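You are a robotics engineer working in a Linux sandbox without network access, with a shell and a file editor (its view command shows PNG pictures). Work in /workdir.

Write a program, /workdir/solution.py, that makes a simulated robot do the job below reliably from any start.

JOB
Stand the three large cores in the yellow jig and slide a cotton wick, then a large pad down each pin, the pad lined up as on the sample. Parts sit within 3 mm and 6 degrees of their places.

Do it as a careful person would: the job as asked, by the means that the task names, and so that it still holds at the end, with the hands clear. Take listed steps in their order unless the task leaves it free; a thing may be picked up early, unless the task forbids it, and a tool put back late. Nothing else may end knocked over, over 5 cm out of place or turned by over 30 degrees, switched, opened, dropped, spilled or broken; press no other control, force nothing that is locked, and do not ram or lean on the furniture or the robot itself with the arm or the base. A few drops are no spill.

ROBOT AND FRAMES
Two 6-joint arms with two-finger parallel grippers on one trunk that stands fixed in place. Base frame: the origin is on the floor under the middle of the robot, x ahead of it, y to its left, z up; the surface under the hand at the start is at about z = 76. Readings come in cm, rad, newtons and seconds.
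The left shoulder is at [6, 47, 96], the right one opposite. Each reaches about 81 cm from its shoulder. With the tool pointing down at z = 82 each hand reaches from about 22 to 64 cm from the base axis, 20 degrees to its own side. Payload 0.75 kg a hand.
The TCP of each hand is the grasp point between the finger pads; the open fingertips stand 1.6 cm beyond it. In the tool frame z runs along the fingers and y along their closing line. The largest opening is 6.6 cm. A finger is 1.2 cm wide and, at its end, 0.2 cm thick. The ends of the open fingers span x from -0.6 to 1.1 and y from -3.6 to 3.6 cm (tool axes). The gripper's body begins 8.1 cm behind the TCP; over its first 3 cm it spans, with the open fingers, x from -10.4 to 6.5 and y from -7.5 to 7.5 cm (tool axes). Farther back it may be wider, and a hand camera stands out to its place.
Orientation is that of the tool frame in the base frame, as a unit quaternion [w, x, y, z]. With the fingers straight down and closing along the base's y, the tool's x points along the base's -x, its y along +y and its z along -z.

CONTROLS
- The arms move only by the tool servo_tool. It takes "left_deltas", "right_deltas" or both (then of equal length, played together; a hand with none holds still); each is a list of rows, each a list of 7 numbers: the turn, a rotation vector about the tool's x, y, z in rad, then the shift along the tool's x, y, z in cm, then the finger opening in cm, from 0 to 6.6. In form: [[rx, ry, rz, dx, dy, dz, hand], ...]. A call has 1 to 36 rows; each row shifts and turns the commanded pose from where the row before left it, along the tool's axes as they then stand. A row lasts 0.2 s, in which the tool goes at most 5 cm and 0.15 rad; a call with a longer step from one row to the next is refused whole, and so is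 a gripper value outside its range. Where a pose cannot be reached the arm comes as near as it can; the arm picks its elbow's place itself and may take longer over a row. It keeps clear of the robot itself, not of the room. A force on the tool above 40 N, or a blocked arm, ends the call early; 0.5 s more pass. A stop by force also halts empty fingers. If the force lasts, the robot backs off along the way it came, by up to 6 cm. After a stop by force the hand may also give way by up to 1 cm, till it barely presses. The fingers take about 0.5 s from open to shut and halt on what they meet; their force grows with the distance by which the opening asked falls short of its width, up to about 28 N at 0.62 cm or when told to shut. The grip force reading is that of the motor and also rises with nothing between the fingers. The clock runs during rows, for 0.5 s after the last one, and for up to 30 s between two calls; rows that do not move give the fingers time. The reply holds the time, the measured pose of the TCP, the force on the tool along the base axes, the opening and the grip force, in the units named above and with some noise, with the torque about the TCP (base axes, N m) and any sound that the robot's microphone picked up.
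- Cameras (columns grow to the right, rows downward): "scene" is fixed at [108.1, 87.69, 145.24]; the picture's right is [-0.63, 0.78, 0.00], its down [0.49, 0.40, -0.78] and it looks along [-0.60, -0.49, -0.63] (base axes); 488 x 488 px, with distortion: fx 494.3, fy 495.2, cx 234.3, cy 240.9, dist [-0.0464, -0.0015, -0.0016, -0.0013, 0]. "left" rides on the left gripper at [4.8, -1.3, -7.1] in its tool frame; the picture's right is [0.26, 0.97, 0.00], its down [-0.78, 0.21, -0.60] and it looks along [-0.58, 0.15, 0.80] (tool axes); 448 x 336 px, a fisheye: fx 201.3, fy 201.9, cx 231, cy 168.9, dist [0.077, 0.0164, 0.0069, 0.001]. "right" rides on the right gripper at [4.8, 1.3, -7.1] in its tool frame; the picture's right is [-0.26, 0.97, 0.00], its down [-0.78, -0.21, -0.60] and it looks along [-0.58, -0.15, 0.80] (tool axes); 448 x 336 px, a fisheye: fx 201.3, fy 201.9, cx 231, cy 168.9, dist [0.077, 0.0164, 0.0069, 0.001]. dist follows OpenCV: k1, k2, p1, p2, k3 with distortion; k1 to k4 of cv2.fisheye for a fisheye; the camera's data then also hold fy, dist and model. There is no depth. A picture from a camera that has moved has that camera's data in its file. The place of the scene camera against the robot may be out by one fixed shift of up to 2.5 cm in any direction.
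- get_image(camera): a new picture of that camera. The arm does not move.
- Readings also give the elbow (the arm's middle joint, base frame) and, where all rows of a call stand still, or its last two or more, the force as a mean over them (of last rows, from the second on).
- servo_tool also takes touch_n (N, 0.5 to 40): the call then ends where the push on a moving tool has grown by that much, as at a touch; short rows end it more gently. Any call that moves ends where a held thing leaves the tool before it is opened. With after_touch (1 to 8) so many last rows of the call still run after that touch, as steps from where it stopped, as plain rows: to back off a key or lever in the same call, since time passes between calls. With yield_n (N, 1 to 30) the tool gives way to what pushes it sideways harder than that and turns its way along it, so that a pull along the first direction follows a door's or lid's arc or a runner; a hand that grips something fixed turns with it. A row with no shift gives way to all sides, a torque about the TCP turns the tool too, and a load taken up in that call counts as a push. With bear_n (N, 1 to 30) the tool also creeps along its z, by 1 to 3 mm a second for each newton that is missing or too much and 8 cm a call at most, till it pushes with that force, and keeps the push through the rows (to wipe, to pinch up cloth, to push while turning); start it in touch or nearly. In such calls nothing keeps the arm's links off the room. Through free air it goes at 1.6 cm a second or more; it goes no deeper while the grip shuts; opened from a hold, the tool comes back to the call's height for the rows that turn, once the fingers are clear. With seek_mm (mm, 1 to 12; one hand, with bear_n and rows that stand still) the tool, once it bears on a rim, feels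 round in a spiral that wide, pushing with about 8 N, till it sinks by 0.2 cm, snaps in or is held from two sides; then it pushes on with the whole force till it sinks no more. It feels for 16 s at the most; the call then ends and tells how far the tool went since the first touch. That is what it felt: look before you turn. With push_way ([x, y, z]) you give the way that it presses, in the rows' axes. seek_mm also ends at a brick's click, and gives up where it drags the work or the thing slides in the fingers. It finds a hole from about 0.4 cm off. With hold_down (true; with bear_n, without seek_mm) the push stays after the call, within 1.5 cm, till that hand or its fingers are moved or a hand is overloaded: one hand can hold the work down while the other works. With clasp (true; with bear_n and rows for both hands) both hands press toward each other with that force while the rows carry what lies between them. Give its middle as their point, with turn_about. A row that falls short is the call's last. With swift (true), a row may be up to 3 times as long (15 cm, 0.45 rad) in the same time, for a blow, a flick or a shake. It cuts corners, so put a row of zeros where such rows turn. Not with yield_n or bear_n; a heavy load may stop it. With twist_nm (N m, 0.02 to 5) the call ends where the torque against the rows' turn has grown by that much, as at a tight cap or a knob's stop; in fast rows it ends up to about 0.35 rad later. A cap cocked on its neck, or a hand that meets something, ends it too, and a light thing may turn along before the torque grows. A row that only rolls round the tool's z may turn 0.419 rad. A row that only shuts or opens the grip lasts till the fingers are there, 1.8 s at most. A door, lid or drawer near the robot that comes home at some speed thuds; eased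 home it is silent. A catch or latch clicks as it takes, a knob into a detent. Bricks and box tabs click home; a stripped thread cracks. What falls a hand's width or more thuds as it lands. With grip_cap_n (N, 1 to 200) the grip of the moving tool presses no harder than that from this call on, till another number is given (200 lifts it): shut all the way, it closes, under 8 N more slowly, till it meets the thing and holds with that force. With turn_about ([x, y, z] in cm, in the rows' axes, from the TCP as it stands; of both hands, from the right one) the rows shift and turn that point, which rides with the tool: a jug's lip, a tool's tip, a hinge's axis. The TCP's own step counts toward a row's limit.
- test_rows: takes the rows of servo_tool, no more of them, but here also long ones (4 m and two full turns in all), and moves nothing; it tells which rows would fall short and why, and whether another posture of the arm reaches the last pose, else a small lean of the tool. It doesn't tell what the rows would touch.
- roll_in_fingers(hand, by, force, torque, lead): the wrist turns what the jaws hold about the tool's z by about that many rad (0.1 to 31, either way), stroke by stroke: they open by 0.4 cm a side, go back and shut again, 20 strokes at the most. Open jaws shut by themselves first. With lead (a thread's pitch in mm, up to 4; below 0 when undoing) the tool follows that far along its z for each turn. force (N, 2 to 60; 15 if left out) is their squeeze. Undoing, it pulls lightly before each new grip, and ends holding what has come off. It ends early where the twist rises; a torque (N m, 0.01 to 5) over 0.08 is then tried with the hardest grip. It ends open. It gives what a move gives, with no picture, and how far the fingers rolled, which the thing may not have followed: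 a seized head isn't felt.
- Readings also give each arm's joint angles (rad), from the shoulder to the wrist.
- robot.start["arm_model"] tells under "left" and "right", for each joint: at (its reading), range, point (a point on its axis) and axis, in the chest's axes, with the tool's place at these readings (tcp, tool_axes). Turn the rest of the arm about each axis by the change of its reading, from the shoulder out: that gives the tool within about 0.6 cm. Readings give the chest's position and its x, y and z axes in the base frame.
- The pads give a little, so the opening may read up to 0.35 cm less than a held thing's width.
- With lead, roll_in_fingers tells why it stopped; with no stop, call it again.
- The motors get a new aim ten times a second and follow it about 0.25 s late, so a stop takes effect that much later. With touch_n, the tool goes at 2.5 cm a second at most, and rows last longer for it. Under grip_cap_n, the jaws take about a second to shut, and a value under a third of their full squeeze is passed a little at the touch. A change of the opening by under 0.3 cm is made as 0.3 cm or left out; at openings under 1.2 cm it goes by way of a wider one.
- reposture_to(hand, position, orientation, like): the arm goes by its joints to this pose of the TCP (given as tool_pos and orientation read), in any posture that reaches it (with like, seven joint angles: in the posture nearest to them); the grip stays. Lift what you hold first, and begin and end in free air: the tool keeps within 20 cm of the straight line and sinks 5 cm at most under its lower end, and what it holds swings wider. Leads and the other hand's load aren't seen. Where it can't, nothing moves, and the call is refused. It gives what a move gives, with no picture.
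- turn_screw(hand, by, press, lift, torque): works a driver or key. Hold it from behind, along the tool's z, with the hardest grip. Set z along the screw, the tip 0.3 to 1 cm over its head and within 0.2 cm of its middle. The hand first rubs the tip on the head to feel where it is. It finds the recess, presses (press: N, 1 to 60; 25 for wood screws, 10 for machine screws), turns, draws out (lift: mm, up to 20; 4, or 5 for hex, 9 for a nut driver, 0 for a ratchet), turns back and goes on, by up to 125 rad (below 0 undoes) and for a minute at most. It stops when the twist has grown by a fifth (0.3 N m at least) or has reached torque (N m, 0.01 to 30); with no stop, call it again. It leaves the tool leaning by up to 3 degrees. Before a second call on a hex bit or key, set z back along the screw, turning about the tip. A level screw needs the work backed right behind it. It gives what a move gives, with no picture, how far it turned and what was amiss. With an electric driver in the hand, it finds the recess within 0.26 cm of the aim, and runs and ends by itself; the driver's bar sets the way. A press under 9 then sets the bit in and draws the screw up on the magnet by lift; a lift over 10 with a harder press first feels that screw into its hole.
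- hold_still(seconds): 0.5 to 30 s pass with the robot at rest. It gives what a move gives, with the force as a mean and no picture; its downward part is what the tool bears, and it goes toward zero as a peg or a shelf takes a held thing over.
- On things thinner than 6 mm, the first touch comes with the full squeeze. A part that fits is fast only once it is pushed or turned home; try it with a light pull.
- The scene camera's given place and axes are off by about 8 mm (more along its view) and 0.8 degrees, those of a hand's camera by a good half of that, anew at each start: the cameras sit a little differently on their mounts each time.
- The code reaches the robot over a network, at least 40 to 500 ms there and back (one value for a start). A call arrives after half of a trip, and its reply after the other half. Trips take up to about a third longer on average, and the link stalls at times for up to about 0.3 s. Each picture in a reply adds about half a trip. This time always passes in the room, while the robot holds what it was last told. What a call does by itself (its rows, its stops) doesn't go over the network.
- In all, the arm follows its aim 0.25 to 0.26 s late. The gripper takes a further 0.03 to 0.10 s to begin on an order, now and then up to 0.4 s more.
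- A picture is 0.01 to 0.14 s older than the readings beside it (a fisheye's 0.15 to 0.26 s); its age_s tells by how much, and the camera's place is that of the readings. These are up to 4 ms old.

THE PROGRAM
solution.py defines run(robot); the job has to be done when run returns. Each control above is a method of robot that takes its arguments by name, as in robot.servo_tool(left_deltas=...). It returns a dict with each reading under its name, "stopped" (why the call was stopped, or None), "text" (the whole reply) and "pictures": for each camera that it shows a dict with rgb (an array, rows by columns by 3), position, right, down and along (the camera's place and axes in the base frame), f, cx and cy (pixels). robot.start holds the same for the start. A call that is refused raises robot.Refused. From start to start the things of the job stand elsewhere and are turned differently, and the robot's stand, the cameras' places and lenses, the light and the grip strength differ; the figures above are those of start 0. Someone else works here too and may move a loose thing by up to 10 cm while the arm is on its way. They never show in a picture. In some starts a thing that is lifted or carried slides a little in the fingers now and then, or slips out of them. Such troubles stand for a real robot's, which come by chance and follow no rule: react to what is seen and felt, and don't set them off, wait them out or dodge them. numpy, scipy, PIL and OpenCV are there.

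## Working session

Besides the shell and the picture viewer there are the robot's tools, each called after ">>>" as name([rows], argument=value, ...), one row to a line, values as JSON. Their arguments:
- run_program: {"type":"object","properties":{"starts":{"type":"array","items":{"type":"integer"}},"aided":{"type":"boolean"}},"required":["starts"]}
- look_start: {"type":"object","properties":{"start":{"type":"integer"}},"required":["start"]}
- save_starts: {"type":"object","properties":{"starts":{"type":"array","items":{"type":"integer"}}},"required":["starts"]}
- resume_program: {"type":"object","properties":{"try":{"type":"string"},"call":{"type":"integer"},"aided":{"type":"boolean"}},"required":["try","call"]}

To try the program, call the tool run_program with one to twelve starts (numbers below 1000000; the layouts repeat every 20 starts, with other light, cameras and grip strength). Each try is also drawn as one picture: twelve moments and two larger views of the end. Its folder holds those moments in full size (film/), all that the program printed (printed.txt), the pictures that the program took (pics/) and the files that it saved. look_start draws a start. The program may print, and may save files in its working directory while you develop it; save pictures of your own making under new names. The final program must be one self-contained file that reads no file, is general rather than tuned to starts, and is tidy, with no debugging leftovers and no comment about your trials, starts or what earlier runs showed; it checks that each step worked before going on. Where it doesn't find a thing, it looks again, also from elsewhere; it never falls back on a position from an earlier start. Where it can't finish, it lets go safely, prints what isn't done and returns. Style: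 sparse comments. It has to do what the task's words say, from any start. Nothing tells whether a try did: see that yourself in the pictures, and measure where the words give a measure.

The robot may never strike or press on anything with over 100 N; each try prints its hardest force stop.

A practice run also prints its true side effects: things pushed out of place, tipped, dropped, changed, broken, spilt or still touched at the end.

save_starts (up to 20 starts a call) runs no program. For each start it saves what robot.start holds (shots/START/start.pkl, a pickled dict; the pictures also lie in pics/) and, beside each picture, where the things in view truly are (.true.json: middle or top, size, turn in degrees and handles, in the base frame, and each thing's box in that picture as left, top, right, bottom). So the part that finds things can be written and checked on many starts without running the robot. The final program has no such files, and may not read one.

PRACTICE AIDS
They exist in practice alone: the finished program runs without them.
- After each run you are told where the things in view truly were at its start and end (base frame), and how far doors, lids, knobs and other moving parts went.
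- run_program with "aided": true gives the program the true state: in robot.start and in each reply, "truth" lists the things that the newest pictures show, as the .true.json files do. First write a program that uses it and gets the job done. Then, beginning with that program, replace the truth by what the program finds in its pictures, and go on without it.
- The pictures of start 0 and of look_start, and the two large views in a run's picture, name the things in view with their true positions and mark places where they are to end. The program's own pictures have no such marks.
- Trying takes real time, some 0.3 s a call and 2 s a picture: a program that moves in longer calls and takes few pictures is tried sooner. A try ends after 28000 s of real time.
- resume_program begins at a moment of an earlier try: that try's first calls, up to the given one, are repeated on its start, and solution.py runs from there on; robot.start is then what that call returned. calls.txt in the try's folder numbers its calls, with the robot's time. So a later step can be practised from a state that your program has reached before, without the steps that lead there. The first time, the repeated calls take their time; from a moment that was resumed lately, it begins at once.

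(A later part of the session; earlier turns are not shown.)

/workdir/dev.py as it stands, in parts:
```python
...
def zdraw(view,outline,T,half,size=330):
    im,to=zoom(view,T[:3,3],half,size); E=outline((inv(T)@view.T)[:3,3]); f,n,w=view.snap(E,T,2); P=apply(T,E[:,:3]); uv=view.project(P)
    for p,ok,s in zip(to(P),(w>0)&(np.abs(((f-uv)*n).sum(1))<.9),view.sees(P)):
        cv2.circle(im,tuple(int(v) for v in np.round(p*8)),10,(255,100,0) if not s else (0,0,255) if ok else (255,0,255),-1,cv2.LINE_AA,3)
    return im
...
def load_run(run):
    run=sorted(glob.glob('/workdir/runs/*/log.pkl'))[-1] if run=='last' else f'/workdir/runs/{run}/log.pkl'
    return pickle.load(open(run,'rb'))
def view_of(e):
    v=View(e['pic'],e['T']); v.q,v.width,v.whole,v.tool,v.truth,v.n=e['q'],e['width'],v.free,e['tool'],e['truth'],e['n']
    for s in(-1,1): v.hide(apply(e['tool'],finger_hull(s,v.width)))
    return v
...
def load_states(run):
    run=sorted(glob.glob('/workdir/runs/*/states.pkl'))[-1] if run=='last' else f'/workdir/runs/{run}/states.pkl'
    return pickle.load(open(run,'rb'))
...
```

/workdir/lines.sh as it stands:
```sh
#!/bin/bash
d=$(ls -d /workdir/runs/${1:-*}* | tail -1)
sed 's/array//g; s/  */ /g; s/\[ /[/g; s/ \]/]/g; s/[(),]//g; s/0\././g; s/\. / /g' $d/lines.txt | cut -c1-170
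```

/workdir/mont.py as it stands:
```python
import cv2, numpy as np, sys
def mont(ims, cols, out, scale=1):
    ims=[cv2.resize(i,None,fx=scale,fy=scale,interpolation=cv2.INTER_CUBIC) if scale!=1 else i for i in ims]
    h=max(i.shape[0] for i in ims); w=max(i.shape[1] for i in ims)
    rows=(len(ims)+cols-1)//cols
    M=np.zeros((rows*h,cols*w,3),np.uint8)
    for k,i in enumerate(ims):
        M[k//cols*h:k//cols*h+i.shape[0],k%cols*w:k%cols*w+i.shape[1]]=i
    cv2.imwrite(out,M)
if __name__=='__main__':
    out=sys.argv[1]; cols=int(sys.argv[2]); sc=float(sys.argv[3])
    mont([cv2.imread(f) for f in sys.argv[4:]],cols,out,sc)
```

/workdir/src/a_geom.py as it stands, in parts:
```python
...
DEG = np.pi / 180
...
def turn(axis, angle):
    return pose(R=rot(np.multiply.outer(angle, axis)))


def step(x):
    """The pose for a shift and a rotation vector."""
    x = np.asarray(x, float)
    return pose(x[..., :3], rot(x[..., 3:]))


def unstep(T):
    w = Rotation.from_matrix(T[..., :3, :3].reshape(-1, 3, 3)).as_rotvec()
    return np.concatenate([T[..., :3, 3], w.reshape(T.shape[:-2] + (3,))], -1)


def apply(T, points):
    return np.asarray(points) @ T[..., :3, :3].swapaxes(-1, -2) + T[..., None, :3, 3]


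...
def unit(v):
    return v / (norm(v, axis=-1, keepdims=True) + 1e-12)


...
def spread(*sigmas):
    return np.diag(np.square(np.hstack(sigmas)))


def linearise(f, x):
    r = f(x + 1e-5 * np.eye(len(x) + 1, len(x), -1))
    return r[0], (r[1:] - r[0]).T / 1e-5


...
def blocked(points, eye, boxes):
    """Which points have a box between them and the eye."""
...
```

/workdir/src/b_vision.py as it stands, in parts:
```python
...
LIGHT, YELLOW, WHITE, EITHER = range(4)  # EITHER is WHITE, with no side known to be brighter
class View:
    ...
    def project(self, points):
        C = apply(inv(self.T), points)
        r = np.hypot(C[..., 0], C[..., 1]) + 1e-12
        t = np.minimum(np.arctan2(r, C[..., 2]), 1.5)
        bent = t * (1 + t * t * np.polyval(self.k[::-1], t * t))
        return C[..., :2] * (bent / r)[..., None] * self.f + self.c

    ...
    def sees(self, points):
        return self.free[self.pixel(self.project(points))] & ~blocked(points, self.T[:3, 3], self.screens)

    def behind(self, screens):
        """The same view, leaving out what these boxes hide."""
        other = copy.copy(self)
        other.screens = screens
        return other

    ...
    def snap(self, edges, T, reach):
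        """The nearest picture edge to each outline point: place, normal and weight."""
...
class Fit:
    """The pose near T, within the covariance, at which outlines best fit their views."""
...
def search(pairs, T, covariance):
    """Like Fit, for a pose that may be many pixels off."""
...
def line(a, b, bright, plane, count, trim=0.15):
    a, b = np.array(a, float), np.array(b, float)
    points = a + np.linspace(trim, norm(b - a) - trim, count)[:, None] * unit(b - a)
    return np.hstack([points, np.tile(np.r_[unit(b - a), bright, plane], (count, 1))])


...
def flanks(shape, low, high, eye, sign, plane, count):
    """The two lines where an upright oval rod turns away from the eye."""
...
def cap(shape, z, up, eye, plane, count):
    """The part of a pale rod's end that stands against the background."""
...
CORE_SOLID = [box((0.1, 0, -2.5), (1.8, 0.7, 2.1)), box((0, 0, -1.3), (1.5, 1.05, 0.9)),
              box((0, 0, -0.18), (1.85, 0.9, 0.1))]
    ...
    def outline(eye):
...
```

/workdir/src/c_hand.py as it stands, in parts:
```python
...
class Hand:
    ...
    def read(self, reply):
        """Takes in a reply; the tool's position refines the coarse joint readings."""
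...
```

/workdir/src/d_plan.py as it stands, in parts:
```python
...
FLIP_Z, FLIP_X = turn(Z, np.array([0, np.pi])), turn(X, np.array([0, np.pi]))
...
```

View /workdir/v/a.png

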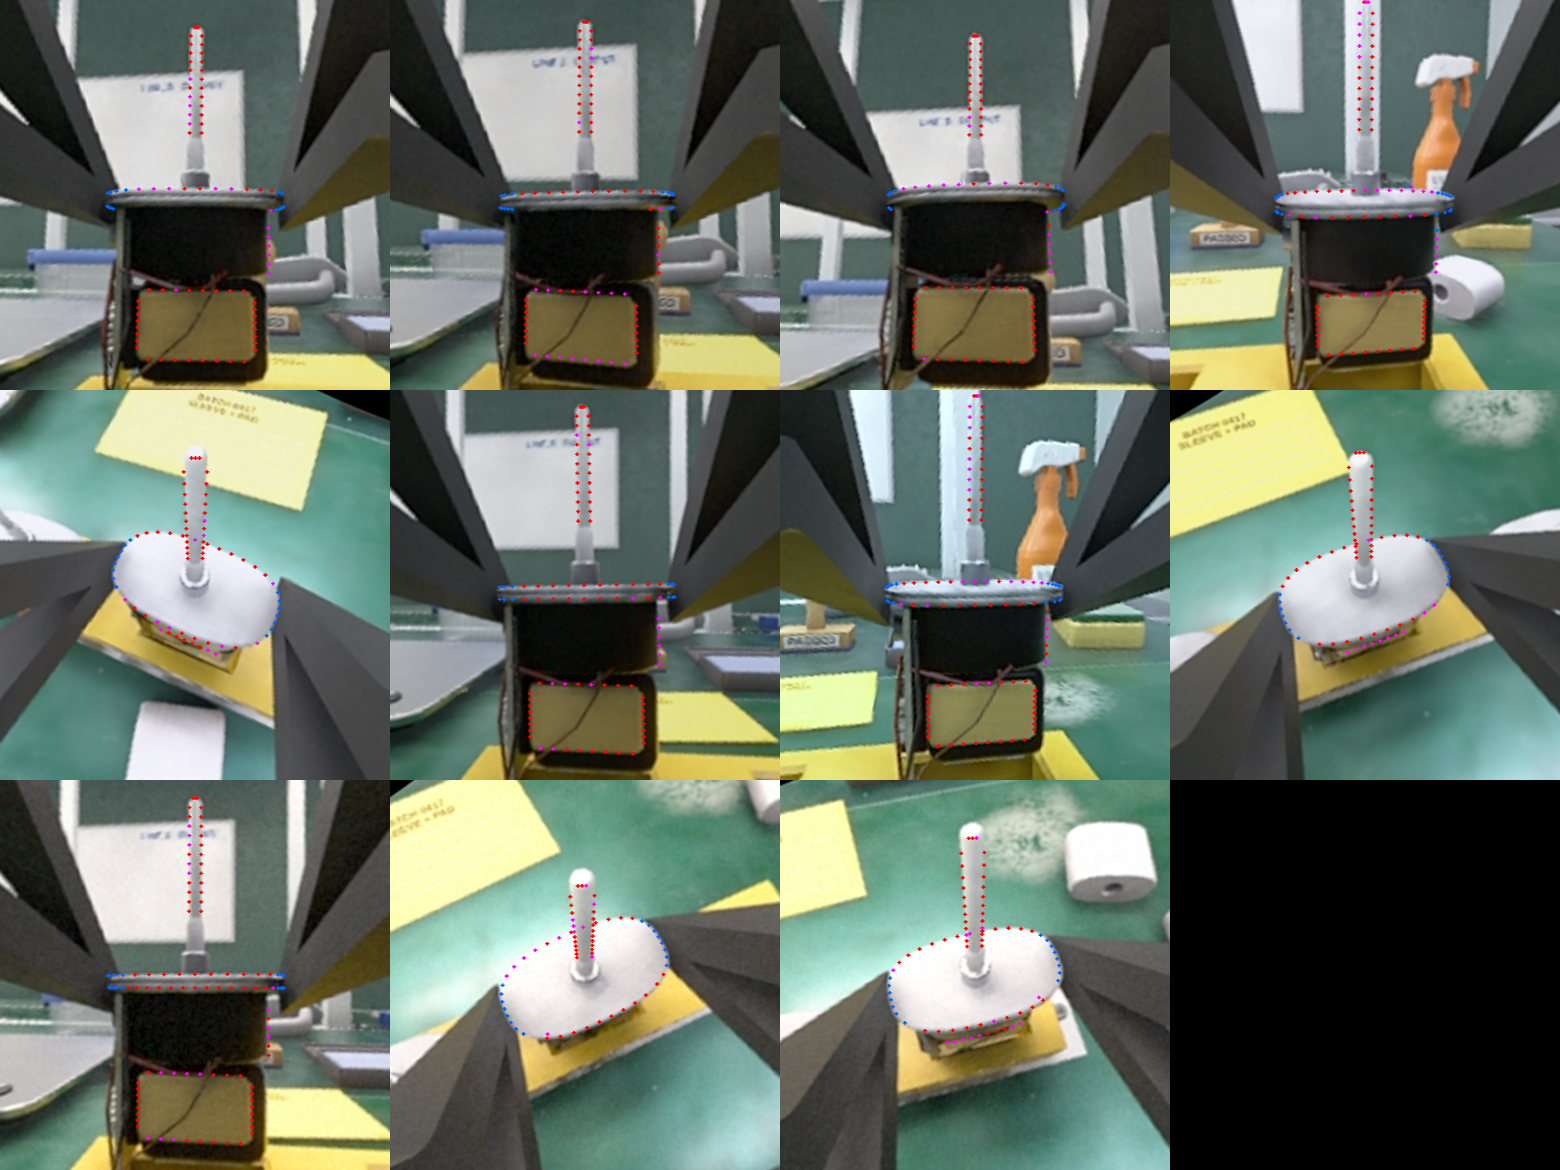

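```bash
cd /workdir; export OMP_NUM_THREADS=1; cat > t.py <<'E'
exec(open('dev.py').read())
DIM=dict(pr=.155,tip=4.64,tr=.1,fa=2.21,fb=1.22,fn=2.66,f0=-.03,f1=-.33,ba=1.83,bb=1.15,x0=-1.41,x1=1.24,z0=-3.84,z1=-2.32,ly=.79)
def core_outline(eye):
    D=DIM
    flange, across = (D['fa'],D['fb'],D['fn']), 0.1 * unit(np.cross(Z, eye))
    tip=D['tip']*Z-D['tr']*np.sign(eye[2]-D['tip'])*unit(eye*(1,1,0))
    edges = [flanks((D['pr'],D['pr'], 2), 1.5, D['tip'] - 0.1, eye, 1, EITHER, 12),
             line(tip - across, tip + across, -Z, EITHER, 3, 0.05),
             cap(flange, D['f0'], 1, eye, WHITE, 40), cap(flange, D['f1'], -1, eye, WHITE, 40),
             flanks((D['ba'],D['bb'], 3), -2.1, -0.7, eye, -1, LIGHT, 6)]
    if eye[1] > 0.3 * norm(eye):
        label = np.array([[D['x0'],D['ly'],D['z0']], [D['x1'],D['ly'],D['z0']], [D['x1'],D['ly'],D['z1']], [D['x0'],D['ly'],D['z1']]])
        edges += [line(a, b, label.mean(0) - (a + b) / 2, LIGHT, 8, 0.25)
                  for a, b in zip(label, np.roll(label, 1, 0))]
    edges = np.vstack(edges)
    return edges[~blocked(edges[:, :3], eye, CORE_SOLID)]
groups=[]
for run in ('015_start10','015_start3','015_start15'):
    L=load_run(run); P={e['n']:e for e in L if e['k']=='pic'}; S=load_states(run); O=S[min(S)]['origin']
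    N=[e for e in L if e['k']=='note' and e['what']=='fit' and e['kind']=='core']
    count=0
    for e in N:
        held=len(e['views'])==1 and e['screens']==[[]]
        vs=[view_of(P[n]).behind(s) for n,s in zip(e['views'],e['screens'])]; T=e['T']
        t=min([t for t in vs[-1].truth if t['name']=='large core'],key=lambda t:norm(np.array(t['centre'])-O-T[:3,3]))
        count=count+1 if held else 0
        if abs(T[2,2])>.9 and t['tilt']<3 and (held and count<5 or len(vs)==2):
            if held and (inv(T)@vs[0].T)[1,3]<0: T=T@FLIP_Z[1]
            dy=((t['yaw']-np.degrees(np.arctan2(T[1,0],T[0,0]))+90)%180-90)*DEG
            if held: groups.append((vs,T@turn(Z,dy),spread([.06]*3,.015,.015,.008)))
        elif len(vs)==3 and abs(T[2,2])<.3:
            if T[2,1]<0: T=T@FLIP_Z[1]
            groups.append((vs,T,spread([.06]*3,.02,.02,.05)))
print(len(groups))
def fit_dims(groups,outline,keys,rounds=3):
    Ts=[g[1] for g in groups]
    for it in range(rounds):
        H=np.diag([1/.1**2 if k[-1]!='n' else 1/.3**2 for k in keys]); g=np.zeros(len(keys)); sup=[]
        for i,(vs,T0,C) in enumerate(groups):
            f=Fit([(v,outline) for v in vs],T0,C,(4,3,2,2),start=Ts[i]); T=Ts[i]=f.T; sup.append(f.support); R=[]
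            for v in vs:
                eye=(inv(T)@v.T)[:3,3]; E=outline(eye); fd,n,w=v.snap(E,T,2); w=w*v.sees(apply(T,E[:,:3]))
                res=lambda E,d:((v.project(apply(T@step(d),E[:,:3]))-fd)*n).sum(-1)
                r,J=linearise(lambda d:res(E,d),np.zeros(6)); D=[]
                for k in keys:
                    DIM[k]+=1e-5; E2=outline(eye); DIM[k]-=1e-5
                    D.append(np.clip((res(E2,np.zeros(6))-r)/1e-5,-60,60) if len(E2)==len(E) else 0*r)
                R.append(np.column_stack([J,*D,r])*(w/np.sqrt(1+(r/.5)**2))[:,None])
            R=np.vstack(R); M=R.T@R; M[:6,:6]+=inv(C); pr=inv(C)@unstep(inv(T0)@T); M[:6,-1]+=pr; M[-1,:6]+=pr
            S=M[6:,6:]-M[6:,:6]@inv(M[:6,:6])@M[:6,6:]; H+=S[:-1,:-1]; g+=S[:-1,-1]
        d=-np.linalg.solve(H,g)
        for k,x in zip(keys,d): DIM[k]+=x
        print({k:round(float(DIM[k]),3) for k in keys},np.mean(sup).round(3))
    return Ts
Ts=fit_dims(groups,core_outline,[k for k in DIM if k!='f0'],5)
for (vs,T0,C),T in zip(groups,Ts):
    if len(vs)==1:
        f=search([(vs[0],core_outline)],T0,spread([.06]*3,.02,.02,.1)); print(vs[0].n,'%.2f'%f.support,(unstep(inv(T0)@f.T)[5]/DEG).round(1),end='; ')
mont([zdraw(vs[-1],core_outline,T,5,390) for (vs,_,_),T in list(zip(groups,Ts))[::4]][:12],4,'v/a.png',1)
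E
python3 t.py
```

```text
46
{'pr': 0.152, 'tip': 4.596, 'tr': 0.116, 'fa': 2.201, 'fb': 1.221, 'fn': 2.684, 'f1': -0.351, 'ba': 1.795, 'bb': 1.067, 'x0': -1.391, 'x1': 1.252, 'z0': -3.853, 'z1': -2.336, 'ly': 0.811} 0.815
{'pr': 0.151, 'tip': 4.575, 'tr': 0.115, 'fa': 2.197, 'fb': 1.22, 'fn': 2.7, 'f1': -0.361, 'ba': 1.786, 'bb': 1.045, 'x0': -1.384, 'x1': 1.256, 'z0': -3.859, 'z1': -2.344, 'ly': 0.821} 0.865
{'pr': 0.15, 'tip': 4.568, 'tr': 0.114, 'fa': 2.195, 'fb': 1.22, 'fn': 2.709, 'f1': -0.366, 'ba': 1.783, 'bb': 1.036, 'x0': -1.38, 'x1': 1.257, 'z0': -3.861, 'z1': -2.348, 'ly': 0.827} 0.868
{'pr': 0.15, 'tip': 4.565, 'tr': 0.114, 'fa': 2.193, 'fb': 1.22, 'fn': 2.716, 'f1': -0.37, 'ba': 1.782, 'bb': 1.031, 'x0': -1.378, 'x1': 1.257, 'z0': -3.861, 'z1': -2.35, 'ly': 0.832} 0.867
{'pr': 0.15, 'tip': 4.564, 'tr': 0.113, 'fa': 2.192, 'fb': 1.219, 'fn': 2.719, 'f1': -0.374, 'ba': 1.782, 'bb': 1.026, 'x0': -1.377, 'x1': 1.257, 'z0': -3.861, 'z1': -2.351, 'ly': 0.834} 0.867
16 0.87 -1.2; 17 0.85 -2.1; 18 0.87 -2.5; 42 0.95 -0.3; 43 0.93 -0.5; 44 0.95 -0.4; 69 0.86 -0.7; 70 0.85 -0.5; 71 0.85 -0.8; 83 0.81 -0.8; 84 0.81 -0.3; 85 0.81 -0.3; 101 0.90 0.5; 102 0.79 1.2; 103 0.82 -0.1; 20 0.86 0.5; 21 0.86 -0.1; 22 0.89 0.8; 34 0.94 -1.1; 35 0.77 -0.2; 36 0.79 -1.1; 47 0.94 -0.7; 49 0.85 0.3; 19 0.91 1.3; 20 0.84 -0.1; 21 0.88 -0.3; 33 0.88 0.1; 34 0.88 0.2; 35 0.86 -0.1; 47 0.82 0.1; 
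```

View /workdir/v/a.png

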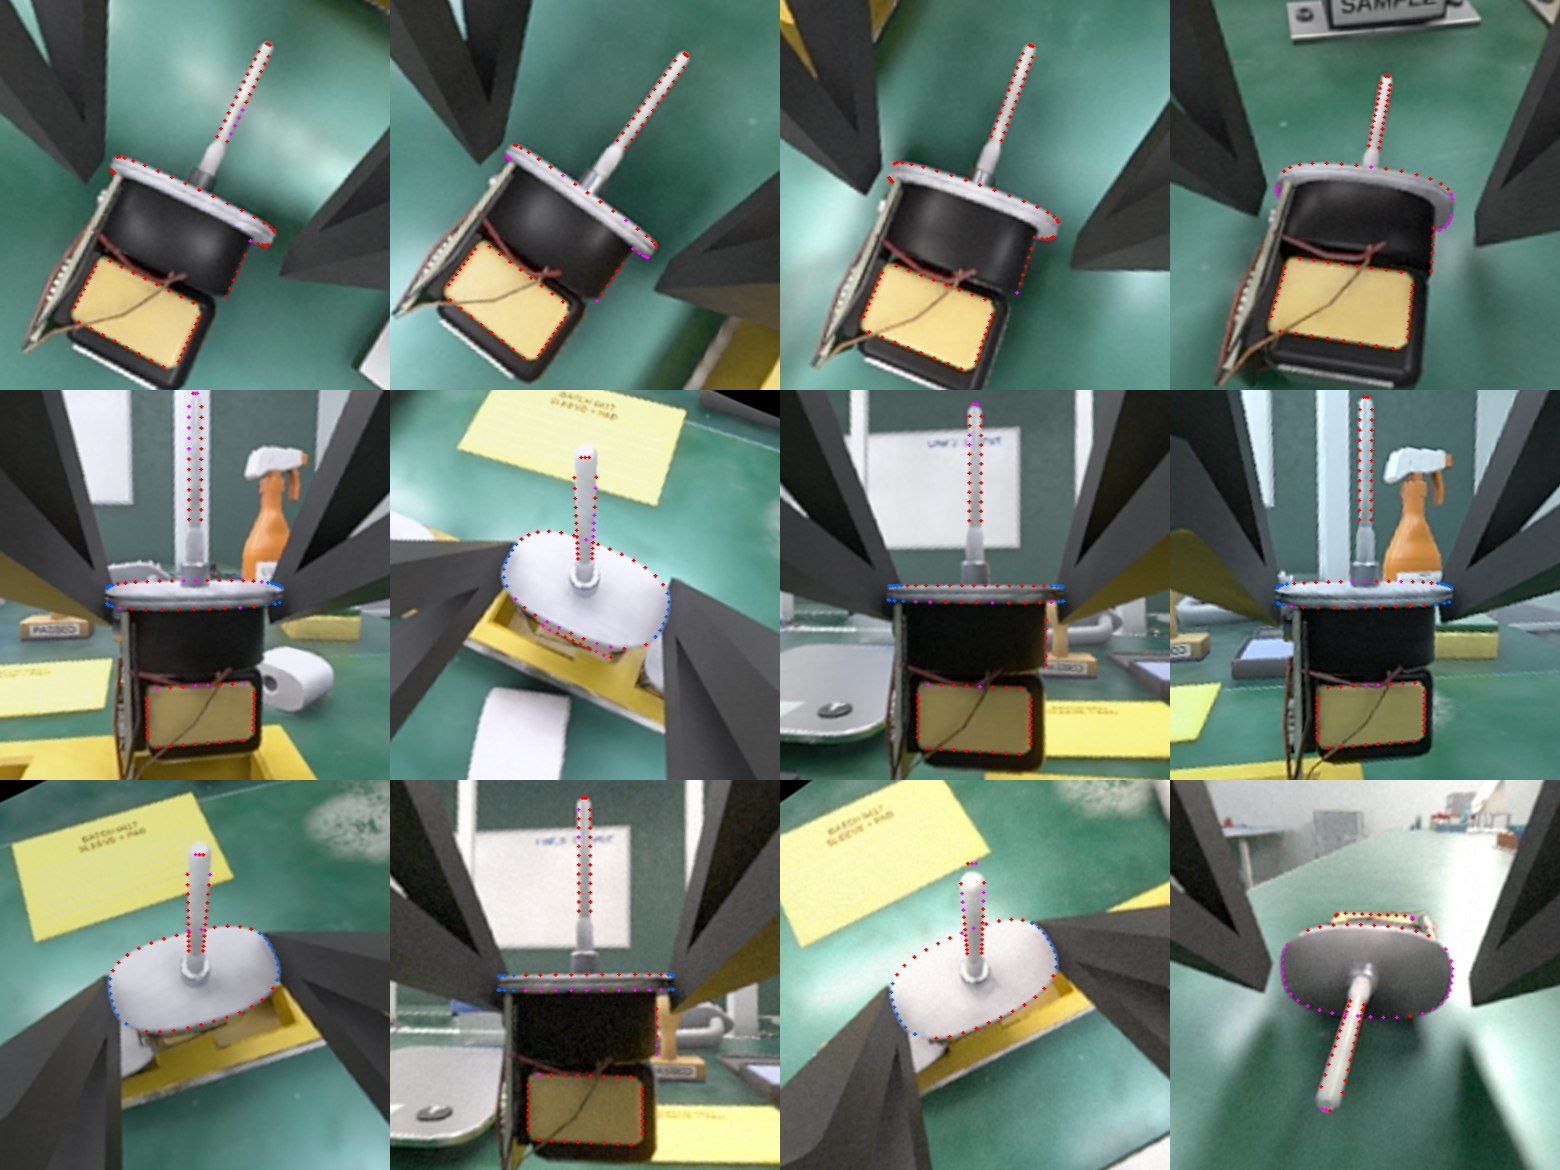

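```bash
cd /workdir; export OMP_NUM_THREADS=1; ./lines.sh 015_start15 | grep -v settle | awk '/MOVE pad/{p=1} p' | grep -v spot | head -40; grep -n "" runs/015_start15/calls.txt | sed -n 285,300p | cut -c1-200
```

```text
456 MOVE pad left [-16.3 -12.3] 4.4 60t -.0
462 locate pad [75] sup 1.00 n 64 moved [.08 -.04 .03  .5 -.1] true [-.09 -  -.23] 90 89 0
465 locate pad [75 76] sup 1.00 n 128 moved [.07 -.07 .03 - 1.1 -.2] true [-.09 .02 -.24] 90 89 0
472 locate pad [75 76 77] sup .94 n 188 moved [.01 -.02  -.1 .2 .3] true [-.09 .04 -.24] 90 89 0
474 grip 3.43 6.0 [-3.5 2.9 .2]
474 TROUBLE a pad was missed by the fingers
498 locate pad [81 80 79] sup .98 n 192 moved [-.11 -.02 .12 .2 .6 .5] true [.1  -.04 -.11] 90 89 0
498 locate pad [81 80 79] sup .92 n 182 moved [-.04 -.02 .03 .6 -.4 .6] true [.05 .01 -.07] 90 90 0
498 pad [.94 [-16.4 -12.2] [-.03 .03 -.19] 90 87 -1]
498 CHECKPOINT 232 cpu 55
498 MOVE pad left [-16.4 -12.2] 4.4 65t 6.6
510 locate pad [82] sup 1.00 n 64 moved [.1 -.02 - .3 -2.1 -.9] true [-.12 .05 -.19] 90 88 0
512 locate pad [82 83] sup .98 n 128 moved [.11 -.04 .01 .8 -3.1 -.7] true [-.13 .06 -.2] 90 89 0
516 locate pad [82 83 84] sup .96 n 186 moved [.01 - .02 .1 -.7 .2] true [-.14 .06 -.23] 90 90 0
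519 grip 3.22 8.1 [-1.9 2.2 -.2]
519 TROUBLE a pad was missed by the fingers
543 locate pad [87 88 86] sup .96 n 192 moved [-.07  .07 .1 .7 -.1] true [.17 -.04 -.17] 90 88 0
543 locate pad [88 87 86] sup .93 n 180 moved [-.08 -.01 .05 .4 .5 .3] true [.13 .02 -.13] 90 89 0
543 pad [.9 [-16.4 -12.3] [.01 -.05 -.19] 90 87 0]
543 CHECKPOINT 251 cpu 59
543 MOVE pad left [-16.4 -12.3] 4.4 65t 6.6
555 locate pad [89] sup 1.00 n 64 moved [.1 -.05 .01 -.2 -2.1 -.9] true [-.09 .01 -.19] 90 89 1
558 locate pad [89 90] sup 1.00 n 128 moved [.11 -.04 .03 .4 -3.5 -.5] true [-.1  -  -.22] 90 90 0
563 locate pad [89 90 91] sup .97 n 192 moved [- -.01 .01 .1 -.6 .1] true [-.1    -.23] 90 90 0
565 grip 3.39 6.6 [1.8 -.9 -1.]
565 TROUBLE a pad was missed by the fingers
589 locate pad [94 95 93] sup .97 n 192 moved [-.01 .02  -.2 .2 .5] true [.18 -.06 -.18] 90 88 -1
589 locate pad [95 94 93] sup .96 n 182 moved [.02 .03 -.01 -.4 .4 -.4] true [.11 -.01 -.12] 90 89 0
589 pad [.91 [-16.4 -12.3] [-.02 -.07 -.16] 90 87 -1]
589 CHECKPOINT 271 cpu 62
589 MOVE pad left [-16.4 -12.3] 4.4 65t 6.6
601 locate pad [96] sup 1.00 n 64 moved [.12 -.08 .04 .1 -2 -.9] true [-.14 .01 -.2] 90 89 0
604 locate pad [96 97] sup 1.00 n 128 moved [.11 -.07 .06 .6 -3.1 -.6] true [-.13 -  -.22] 90 90 0
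607 locate pad [96 97 98] sup .97 n 191 moved [- -.01 .01 .1 -.7 .1] true [-.12 .01 -.23] 90 90 0
610 grip 3.01 8.3 [1.7 -1.9 .7]
610 TROUBLE a pad was missed by the fingers
634 locate pad [102 101 100] sup .97 n 192 moved [.02 -.03 -.04 -.1 -.2 -.5] true [.16 -.04 -.14] 90 88 0
634 locate pad [102 101 100] sup .96 n 182 moved [.01 -.03 -.04 -.1 -.1 -.] true [.09 .02 -.08] 90 89 0
634 pad [.93 [-16.4 -12.4] [-.03 -.03 -.14] 90 88 -1]
634 CHECKPOINT 290 cpu 65
285:285 627.2 s servo_tool
286:286 627.4 s get_image
287:287 630.4 s servo_tool
288:288 630.6 s get_image
289:289 634.0 s servo_tool
290:290 634.2 s get_image
291:291 640.6 s servo_tool
292:292 646.2 s servo_tool
293:293 646.5 s get_image
294:294 649.0 s servo_tool
295:295 649.3 s get_image
296:296 652.1 s servo_tool
297:297 653.7 s servo_tool
298:298 653.9 s get_image
299:299 656.3 s servo_tool
300:300 657.9 s servo_tool
```

```bash
cd /workdir; export OMP_NUM_THREADS=1; ./lines.sh 015_start3 | grep -v settle | awk '/MOVE wick/{p=1} /MOVE pad/{p=0} p' | grep -v -E "spot|track|in hand" | head -75
```

```text
361 MOVE wick left [-1.5 -.9] .8 32d 6.5
369 locate wick [51] sup .78 n 50 moved [-.01 -.01 - -.1 .8 .1] true [.02 .01 .] 0 1 90
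372 locate wick [51 52] sup .82 n 100 moved [-.01 -.04 -.04 -.1 .9 .2] true [.02 .04 .04] 0 1 90
376 locate wick [51 52 53] sup .73 n 150 moved [.02 .01 .02 .1  .1] true [-  .02 .02] 0 1 90
378 grip .69 22.3 [-1.8 2 .1]
391 locate core [55 56] sup .82 n 136 moved [-.04 .12 .01 .1 .9 -.3] true [-.04 -.02 -.01] 0 0 0
398 over [- -.03 .34 .1 .3 .1]
402 dipped [.05 -.02 -1.18 -.1 .2 .3] [4.8 -6.2 -.3]
403 down 2.4 [-.02 .11 2.4 -.1  .3] [-4.6 6.4 -2.2]
406 down 1.2 [.01 -.03 1.06 -.1 .1 .2] [6.8 -9.6 -1.3]
408 down -.15 [.12 -.13 .01 -.3 -.2 .] [5.5 -8.7 1.4]
412 locate wick [58] sup .67 n 43 moved [-.08 -.14 -.3 -.6 .4 .] true [.12 .03 .39] 0 1 90
412 misfit [.16 .3 .72 .01]
415 locate wick [59] sup .82 n 38 moved [.27 .07 .06 -.9 -.1 .] true [-.14 -.04 .34] 0 1 90
418 locate wick [59 60] sup .70 n 88 moved [-.09 .04 .01 -.4 .5 .] true [.21 -  .38] 0 1 90
424 locate wick [59 60 61] sup .61 n 131 moved [- -.01 -.02 .2 .1 -.] true [.21 .01 .4] 0 1 90
427 grip .73 17.7 [-4.2 5.2 .6]
428 down -.15 [.01 - .07 -.2 -.1 -.] [-1.7 3 -1.2]
433 locate wick [62] sup .85 n 40 moved [-.11 -.01 -.47 -.6  -.] true [.06   .57] 0 1 86
433 misfit [.11 .48 .6 .01]
436 locate wick [63] sup .82 n 39 moved [.34 .05 .08 -.5 -.2 -.1] true [-.28 -.05 .49] 0 1 86
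439 locate wick [63 64] sup .78 n 88 moved [-.05 .01 .01 -.4 -.4 -.] true [.11 -.01 .56] 0 1 86
444 locate wick [63 64 65] sup .73 n 126 moved [.02 -.01 -.01 .1 - .1] true [.09   .57] 0 1 86
447 grip .73 16.3 [-.3 -1.3 -.2]
449 down -.15 [.03 -.14 .04   -.2] [-2.8 2.7 .3]
453 locate wick [66] sup .76 n 42 moved [-.09 -.09 -.4 -1 .1 .] true [.04 .08 .49] 0 1 86
453 misfit [.12 .4 1 .]
453 TROUBLE a wick does not sit right
458 CHECKPOINT 192 cpu 63
458 MOVE wick left [- 6.5] .8 32d 6.6
461 locate wick [67] sup .79 n 38 moved [.22 .01 .05 -.6 - .] true [-.18 .06 .44] 0 1 86
464 locate wick [67 68] sup .75 n 84 moved [-.02  - -.4  .1] true [.06 .08 .49] 0 1 86
469 locate wick [67 68 69] sup .75 n 126 moved [.01 -.01 -.02 .2 - .1] true [.05 .09 .51] 0 1 86
472 grip .73 19.4 [-5.9 6.6 .3]
474 slid sup .92 n 25 [-.37 - -.3 .2 -.4 -.1]
481 locate core [71 72] sup .88 n 136 moved [-.04 -.09 .06 -.4 .2 -.] true [-  .08 -.07] 0 1 0
494 over [-.02  .44 .5 .6 -.4]
498 dipped [.09 - -1.05 -.1 -.1 -.1] [5.4 -5.7 -.7]
500 down 2.4 [-.01 .01 2.35 -  -.] [2.9 -3.4 -1.9]
502 down 1.2 [-.04 -.02 1.17 - .2 -.1] [-1 1.8 -.8]
504 down -.15 [.04 -.06 .05  - -.3] [-2.5 4.1 -1.1]
509 locate wick [74] sup .67 n 42 moved [-.11 -.02 -.42 -.8 .3 -.] true [.09 -.01 .45] 0 1 79
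509 misfit [.11 .42 .8 .01]
512 locate wick [75] sup .71 n 38 moved [.22 -.01 .05 -1 -.1 -.] true [-.14 .01 .4] 0 2 79
515 locate wick [75 76] sup .68 n 68 moved [.26 .01 .11 -.4 .2 -.2] true [-.17 -.02 .34] 0 2 79
520 locate wick [75 76 77] sup .73 n 110 moved [.07  .02 .5 - -.2] true [-.25 -.02 .31] 0 1 79
523 grip .69 2.2 [3.8 -4.5 -.4]
525 down -.15 [.01 .14 -.11  - .1] [-1.3 1.6 -.4]
529 locate wick [78] sup .70 n 43 moved [-.11 .09 -.44 -.7 .2 .] true [.09 -.02 .47] 0 1 81
529 misfit [.14 .44 .77 .]
532 locate wick [79] sup .71 n 38 moved [.42 .01 .13 .3 .9 -.2] true [-.33 -.03 .34] 0 2 81
535 locate wick [79 80] sup .73 n 85 moved [-.04 -.02 .03 .1 .5 -.1] true [.13 -  .44] 0 1 81
540 locate wick [79 80 81] sup .72 n 123 moved [ .01 -.01  .1 .1] true [.12 -.01 .45] 0 2 81
543 grip .69 2.2 [-1.6 2.8 .1]
545 down -.15 [-.06 .11 -.15 - .1 .3] [-.8 .4 -1.4]
549 locate wick [82] sup .72 n 43 moved [-.11 .09 -.39 -1 .3 -.] true [.09 -.02 .42] 0 1 74
549 misfit [.14 .4 .99 .04]
549 TROUBLE a wick does not sit right
554 CHECKPOINT 247 cpu 70
554 MOVE wick left [-.1 6.6] .8 25d 6.5
558 locate wick [83] sup .92 n 37 moved [.36 -.01 .07  .4 -.2] true [-.26 -.01 .36] 0 2 74
560 locate wick [83 84] sup .93 n 74 moved [.35 -.01 .11 -.1 .7 -.3] true [-.25 -.01 .31] 0 2 74
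564 locate wick [83 84 85] sup .87 n 109 moved [-.01 - .01 .3 .2 -.2] true [-.24 -.01 .31] 0 2 74
567 grip .69 2.4 [3.7 -4.2 .4]
570 slid sup .79 n 24 [-.08 .02 -.37 -1.2 -1.9 .5]
575 slid sup .75 n 19 [-.13 -.01 .2 .1 -17.5 .5]
575 TROUBLE out of the left arm's reach
594 locate wick [89] sup 1.00 n 50 moved [.04 .02 .03 -.2 .6 -.2] true [-.04 -.02 -.03] 0 1 69
594 CHECKPOINT 266 cpu 75
594 MOVE wick left [-7 9.] .8 25d 6.5
600 locate wick [90] sup 1.00 n 50 moved [.02 .08 -.02 .6 -.9 .] true [-.06 -.1  -.01] 0 1 69
603 locate wick [90 91] sup .96 n 100 moved [.01 .07 - .5 -.9 .1] true [-.05 -.09 -.02] 0 0 69
608 locate wick [90 91 92] sup .86 n 150 moved [.02 -.01 -.02 .1 -.1 .1] true [-.06 -.08 -.] 0 1 69
611 grip .69 21.6 [.9 -2.1 .2]
623 locate core [94 95] sup .90 n 137 moved [-.01 .06 -.04 .3 .2 -.3] true [  .02 -.03] 0 1 0
```

```bash
cd /workdir; export OMP_NUM_THREADS=1; cat > t.py <<'E'
exec(open('dev.py').read())
ims=[]
for run,ns in (('015_start3',(55,57,58,59,61,62)),('015_start15',None),('015_start10',None)):
    L=load_run(run); P={e['n']:e for e in L if e['k']=='pic'}
    N=[e for e in L if e['k']=='note' and e['what']=='fit' and e['kind']=='wick']
    if ns is None: ns=[e['views'][-1] for e in N if len(e['views'])==1 and e['screens']!=[[]] and e['T'][2,3]>5][:3]
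    for n in ns:
        e=[x for x in N if x['views'][-1]==n][0]; v=view_of(P[n]).behind(e['screens'][-1])
        im=zdraw(v,wick_outline,e['T'],3,390); cv2.putText(im,'%s %d'%(run[-3:],v.n),(3,14),0,.5,(0,255,255)); ims.append(im)
mont(ims,4,'v/a.png',1)
E
python3 t.py
```

```text
(no output)
```

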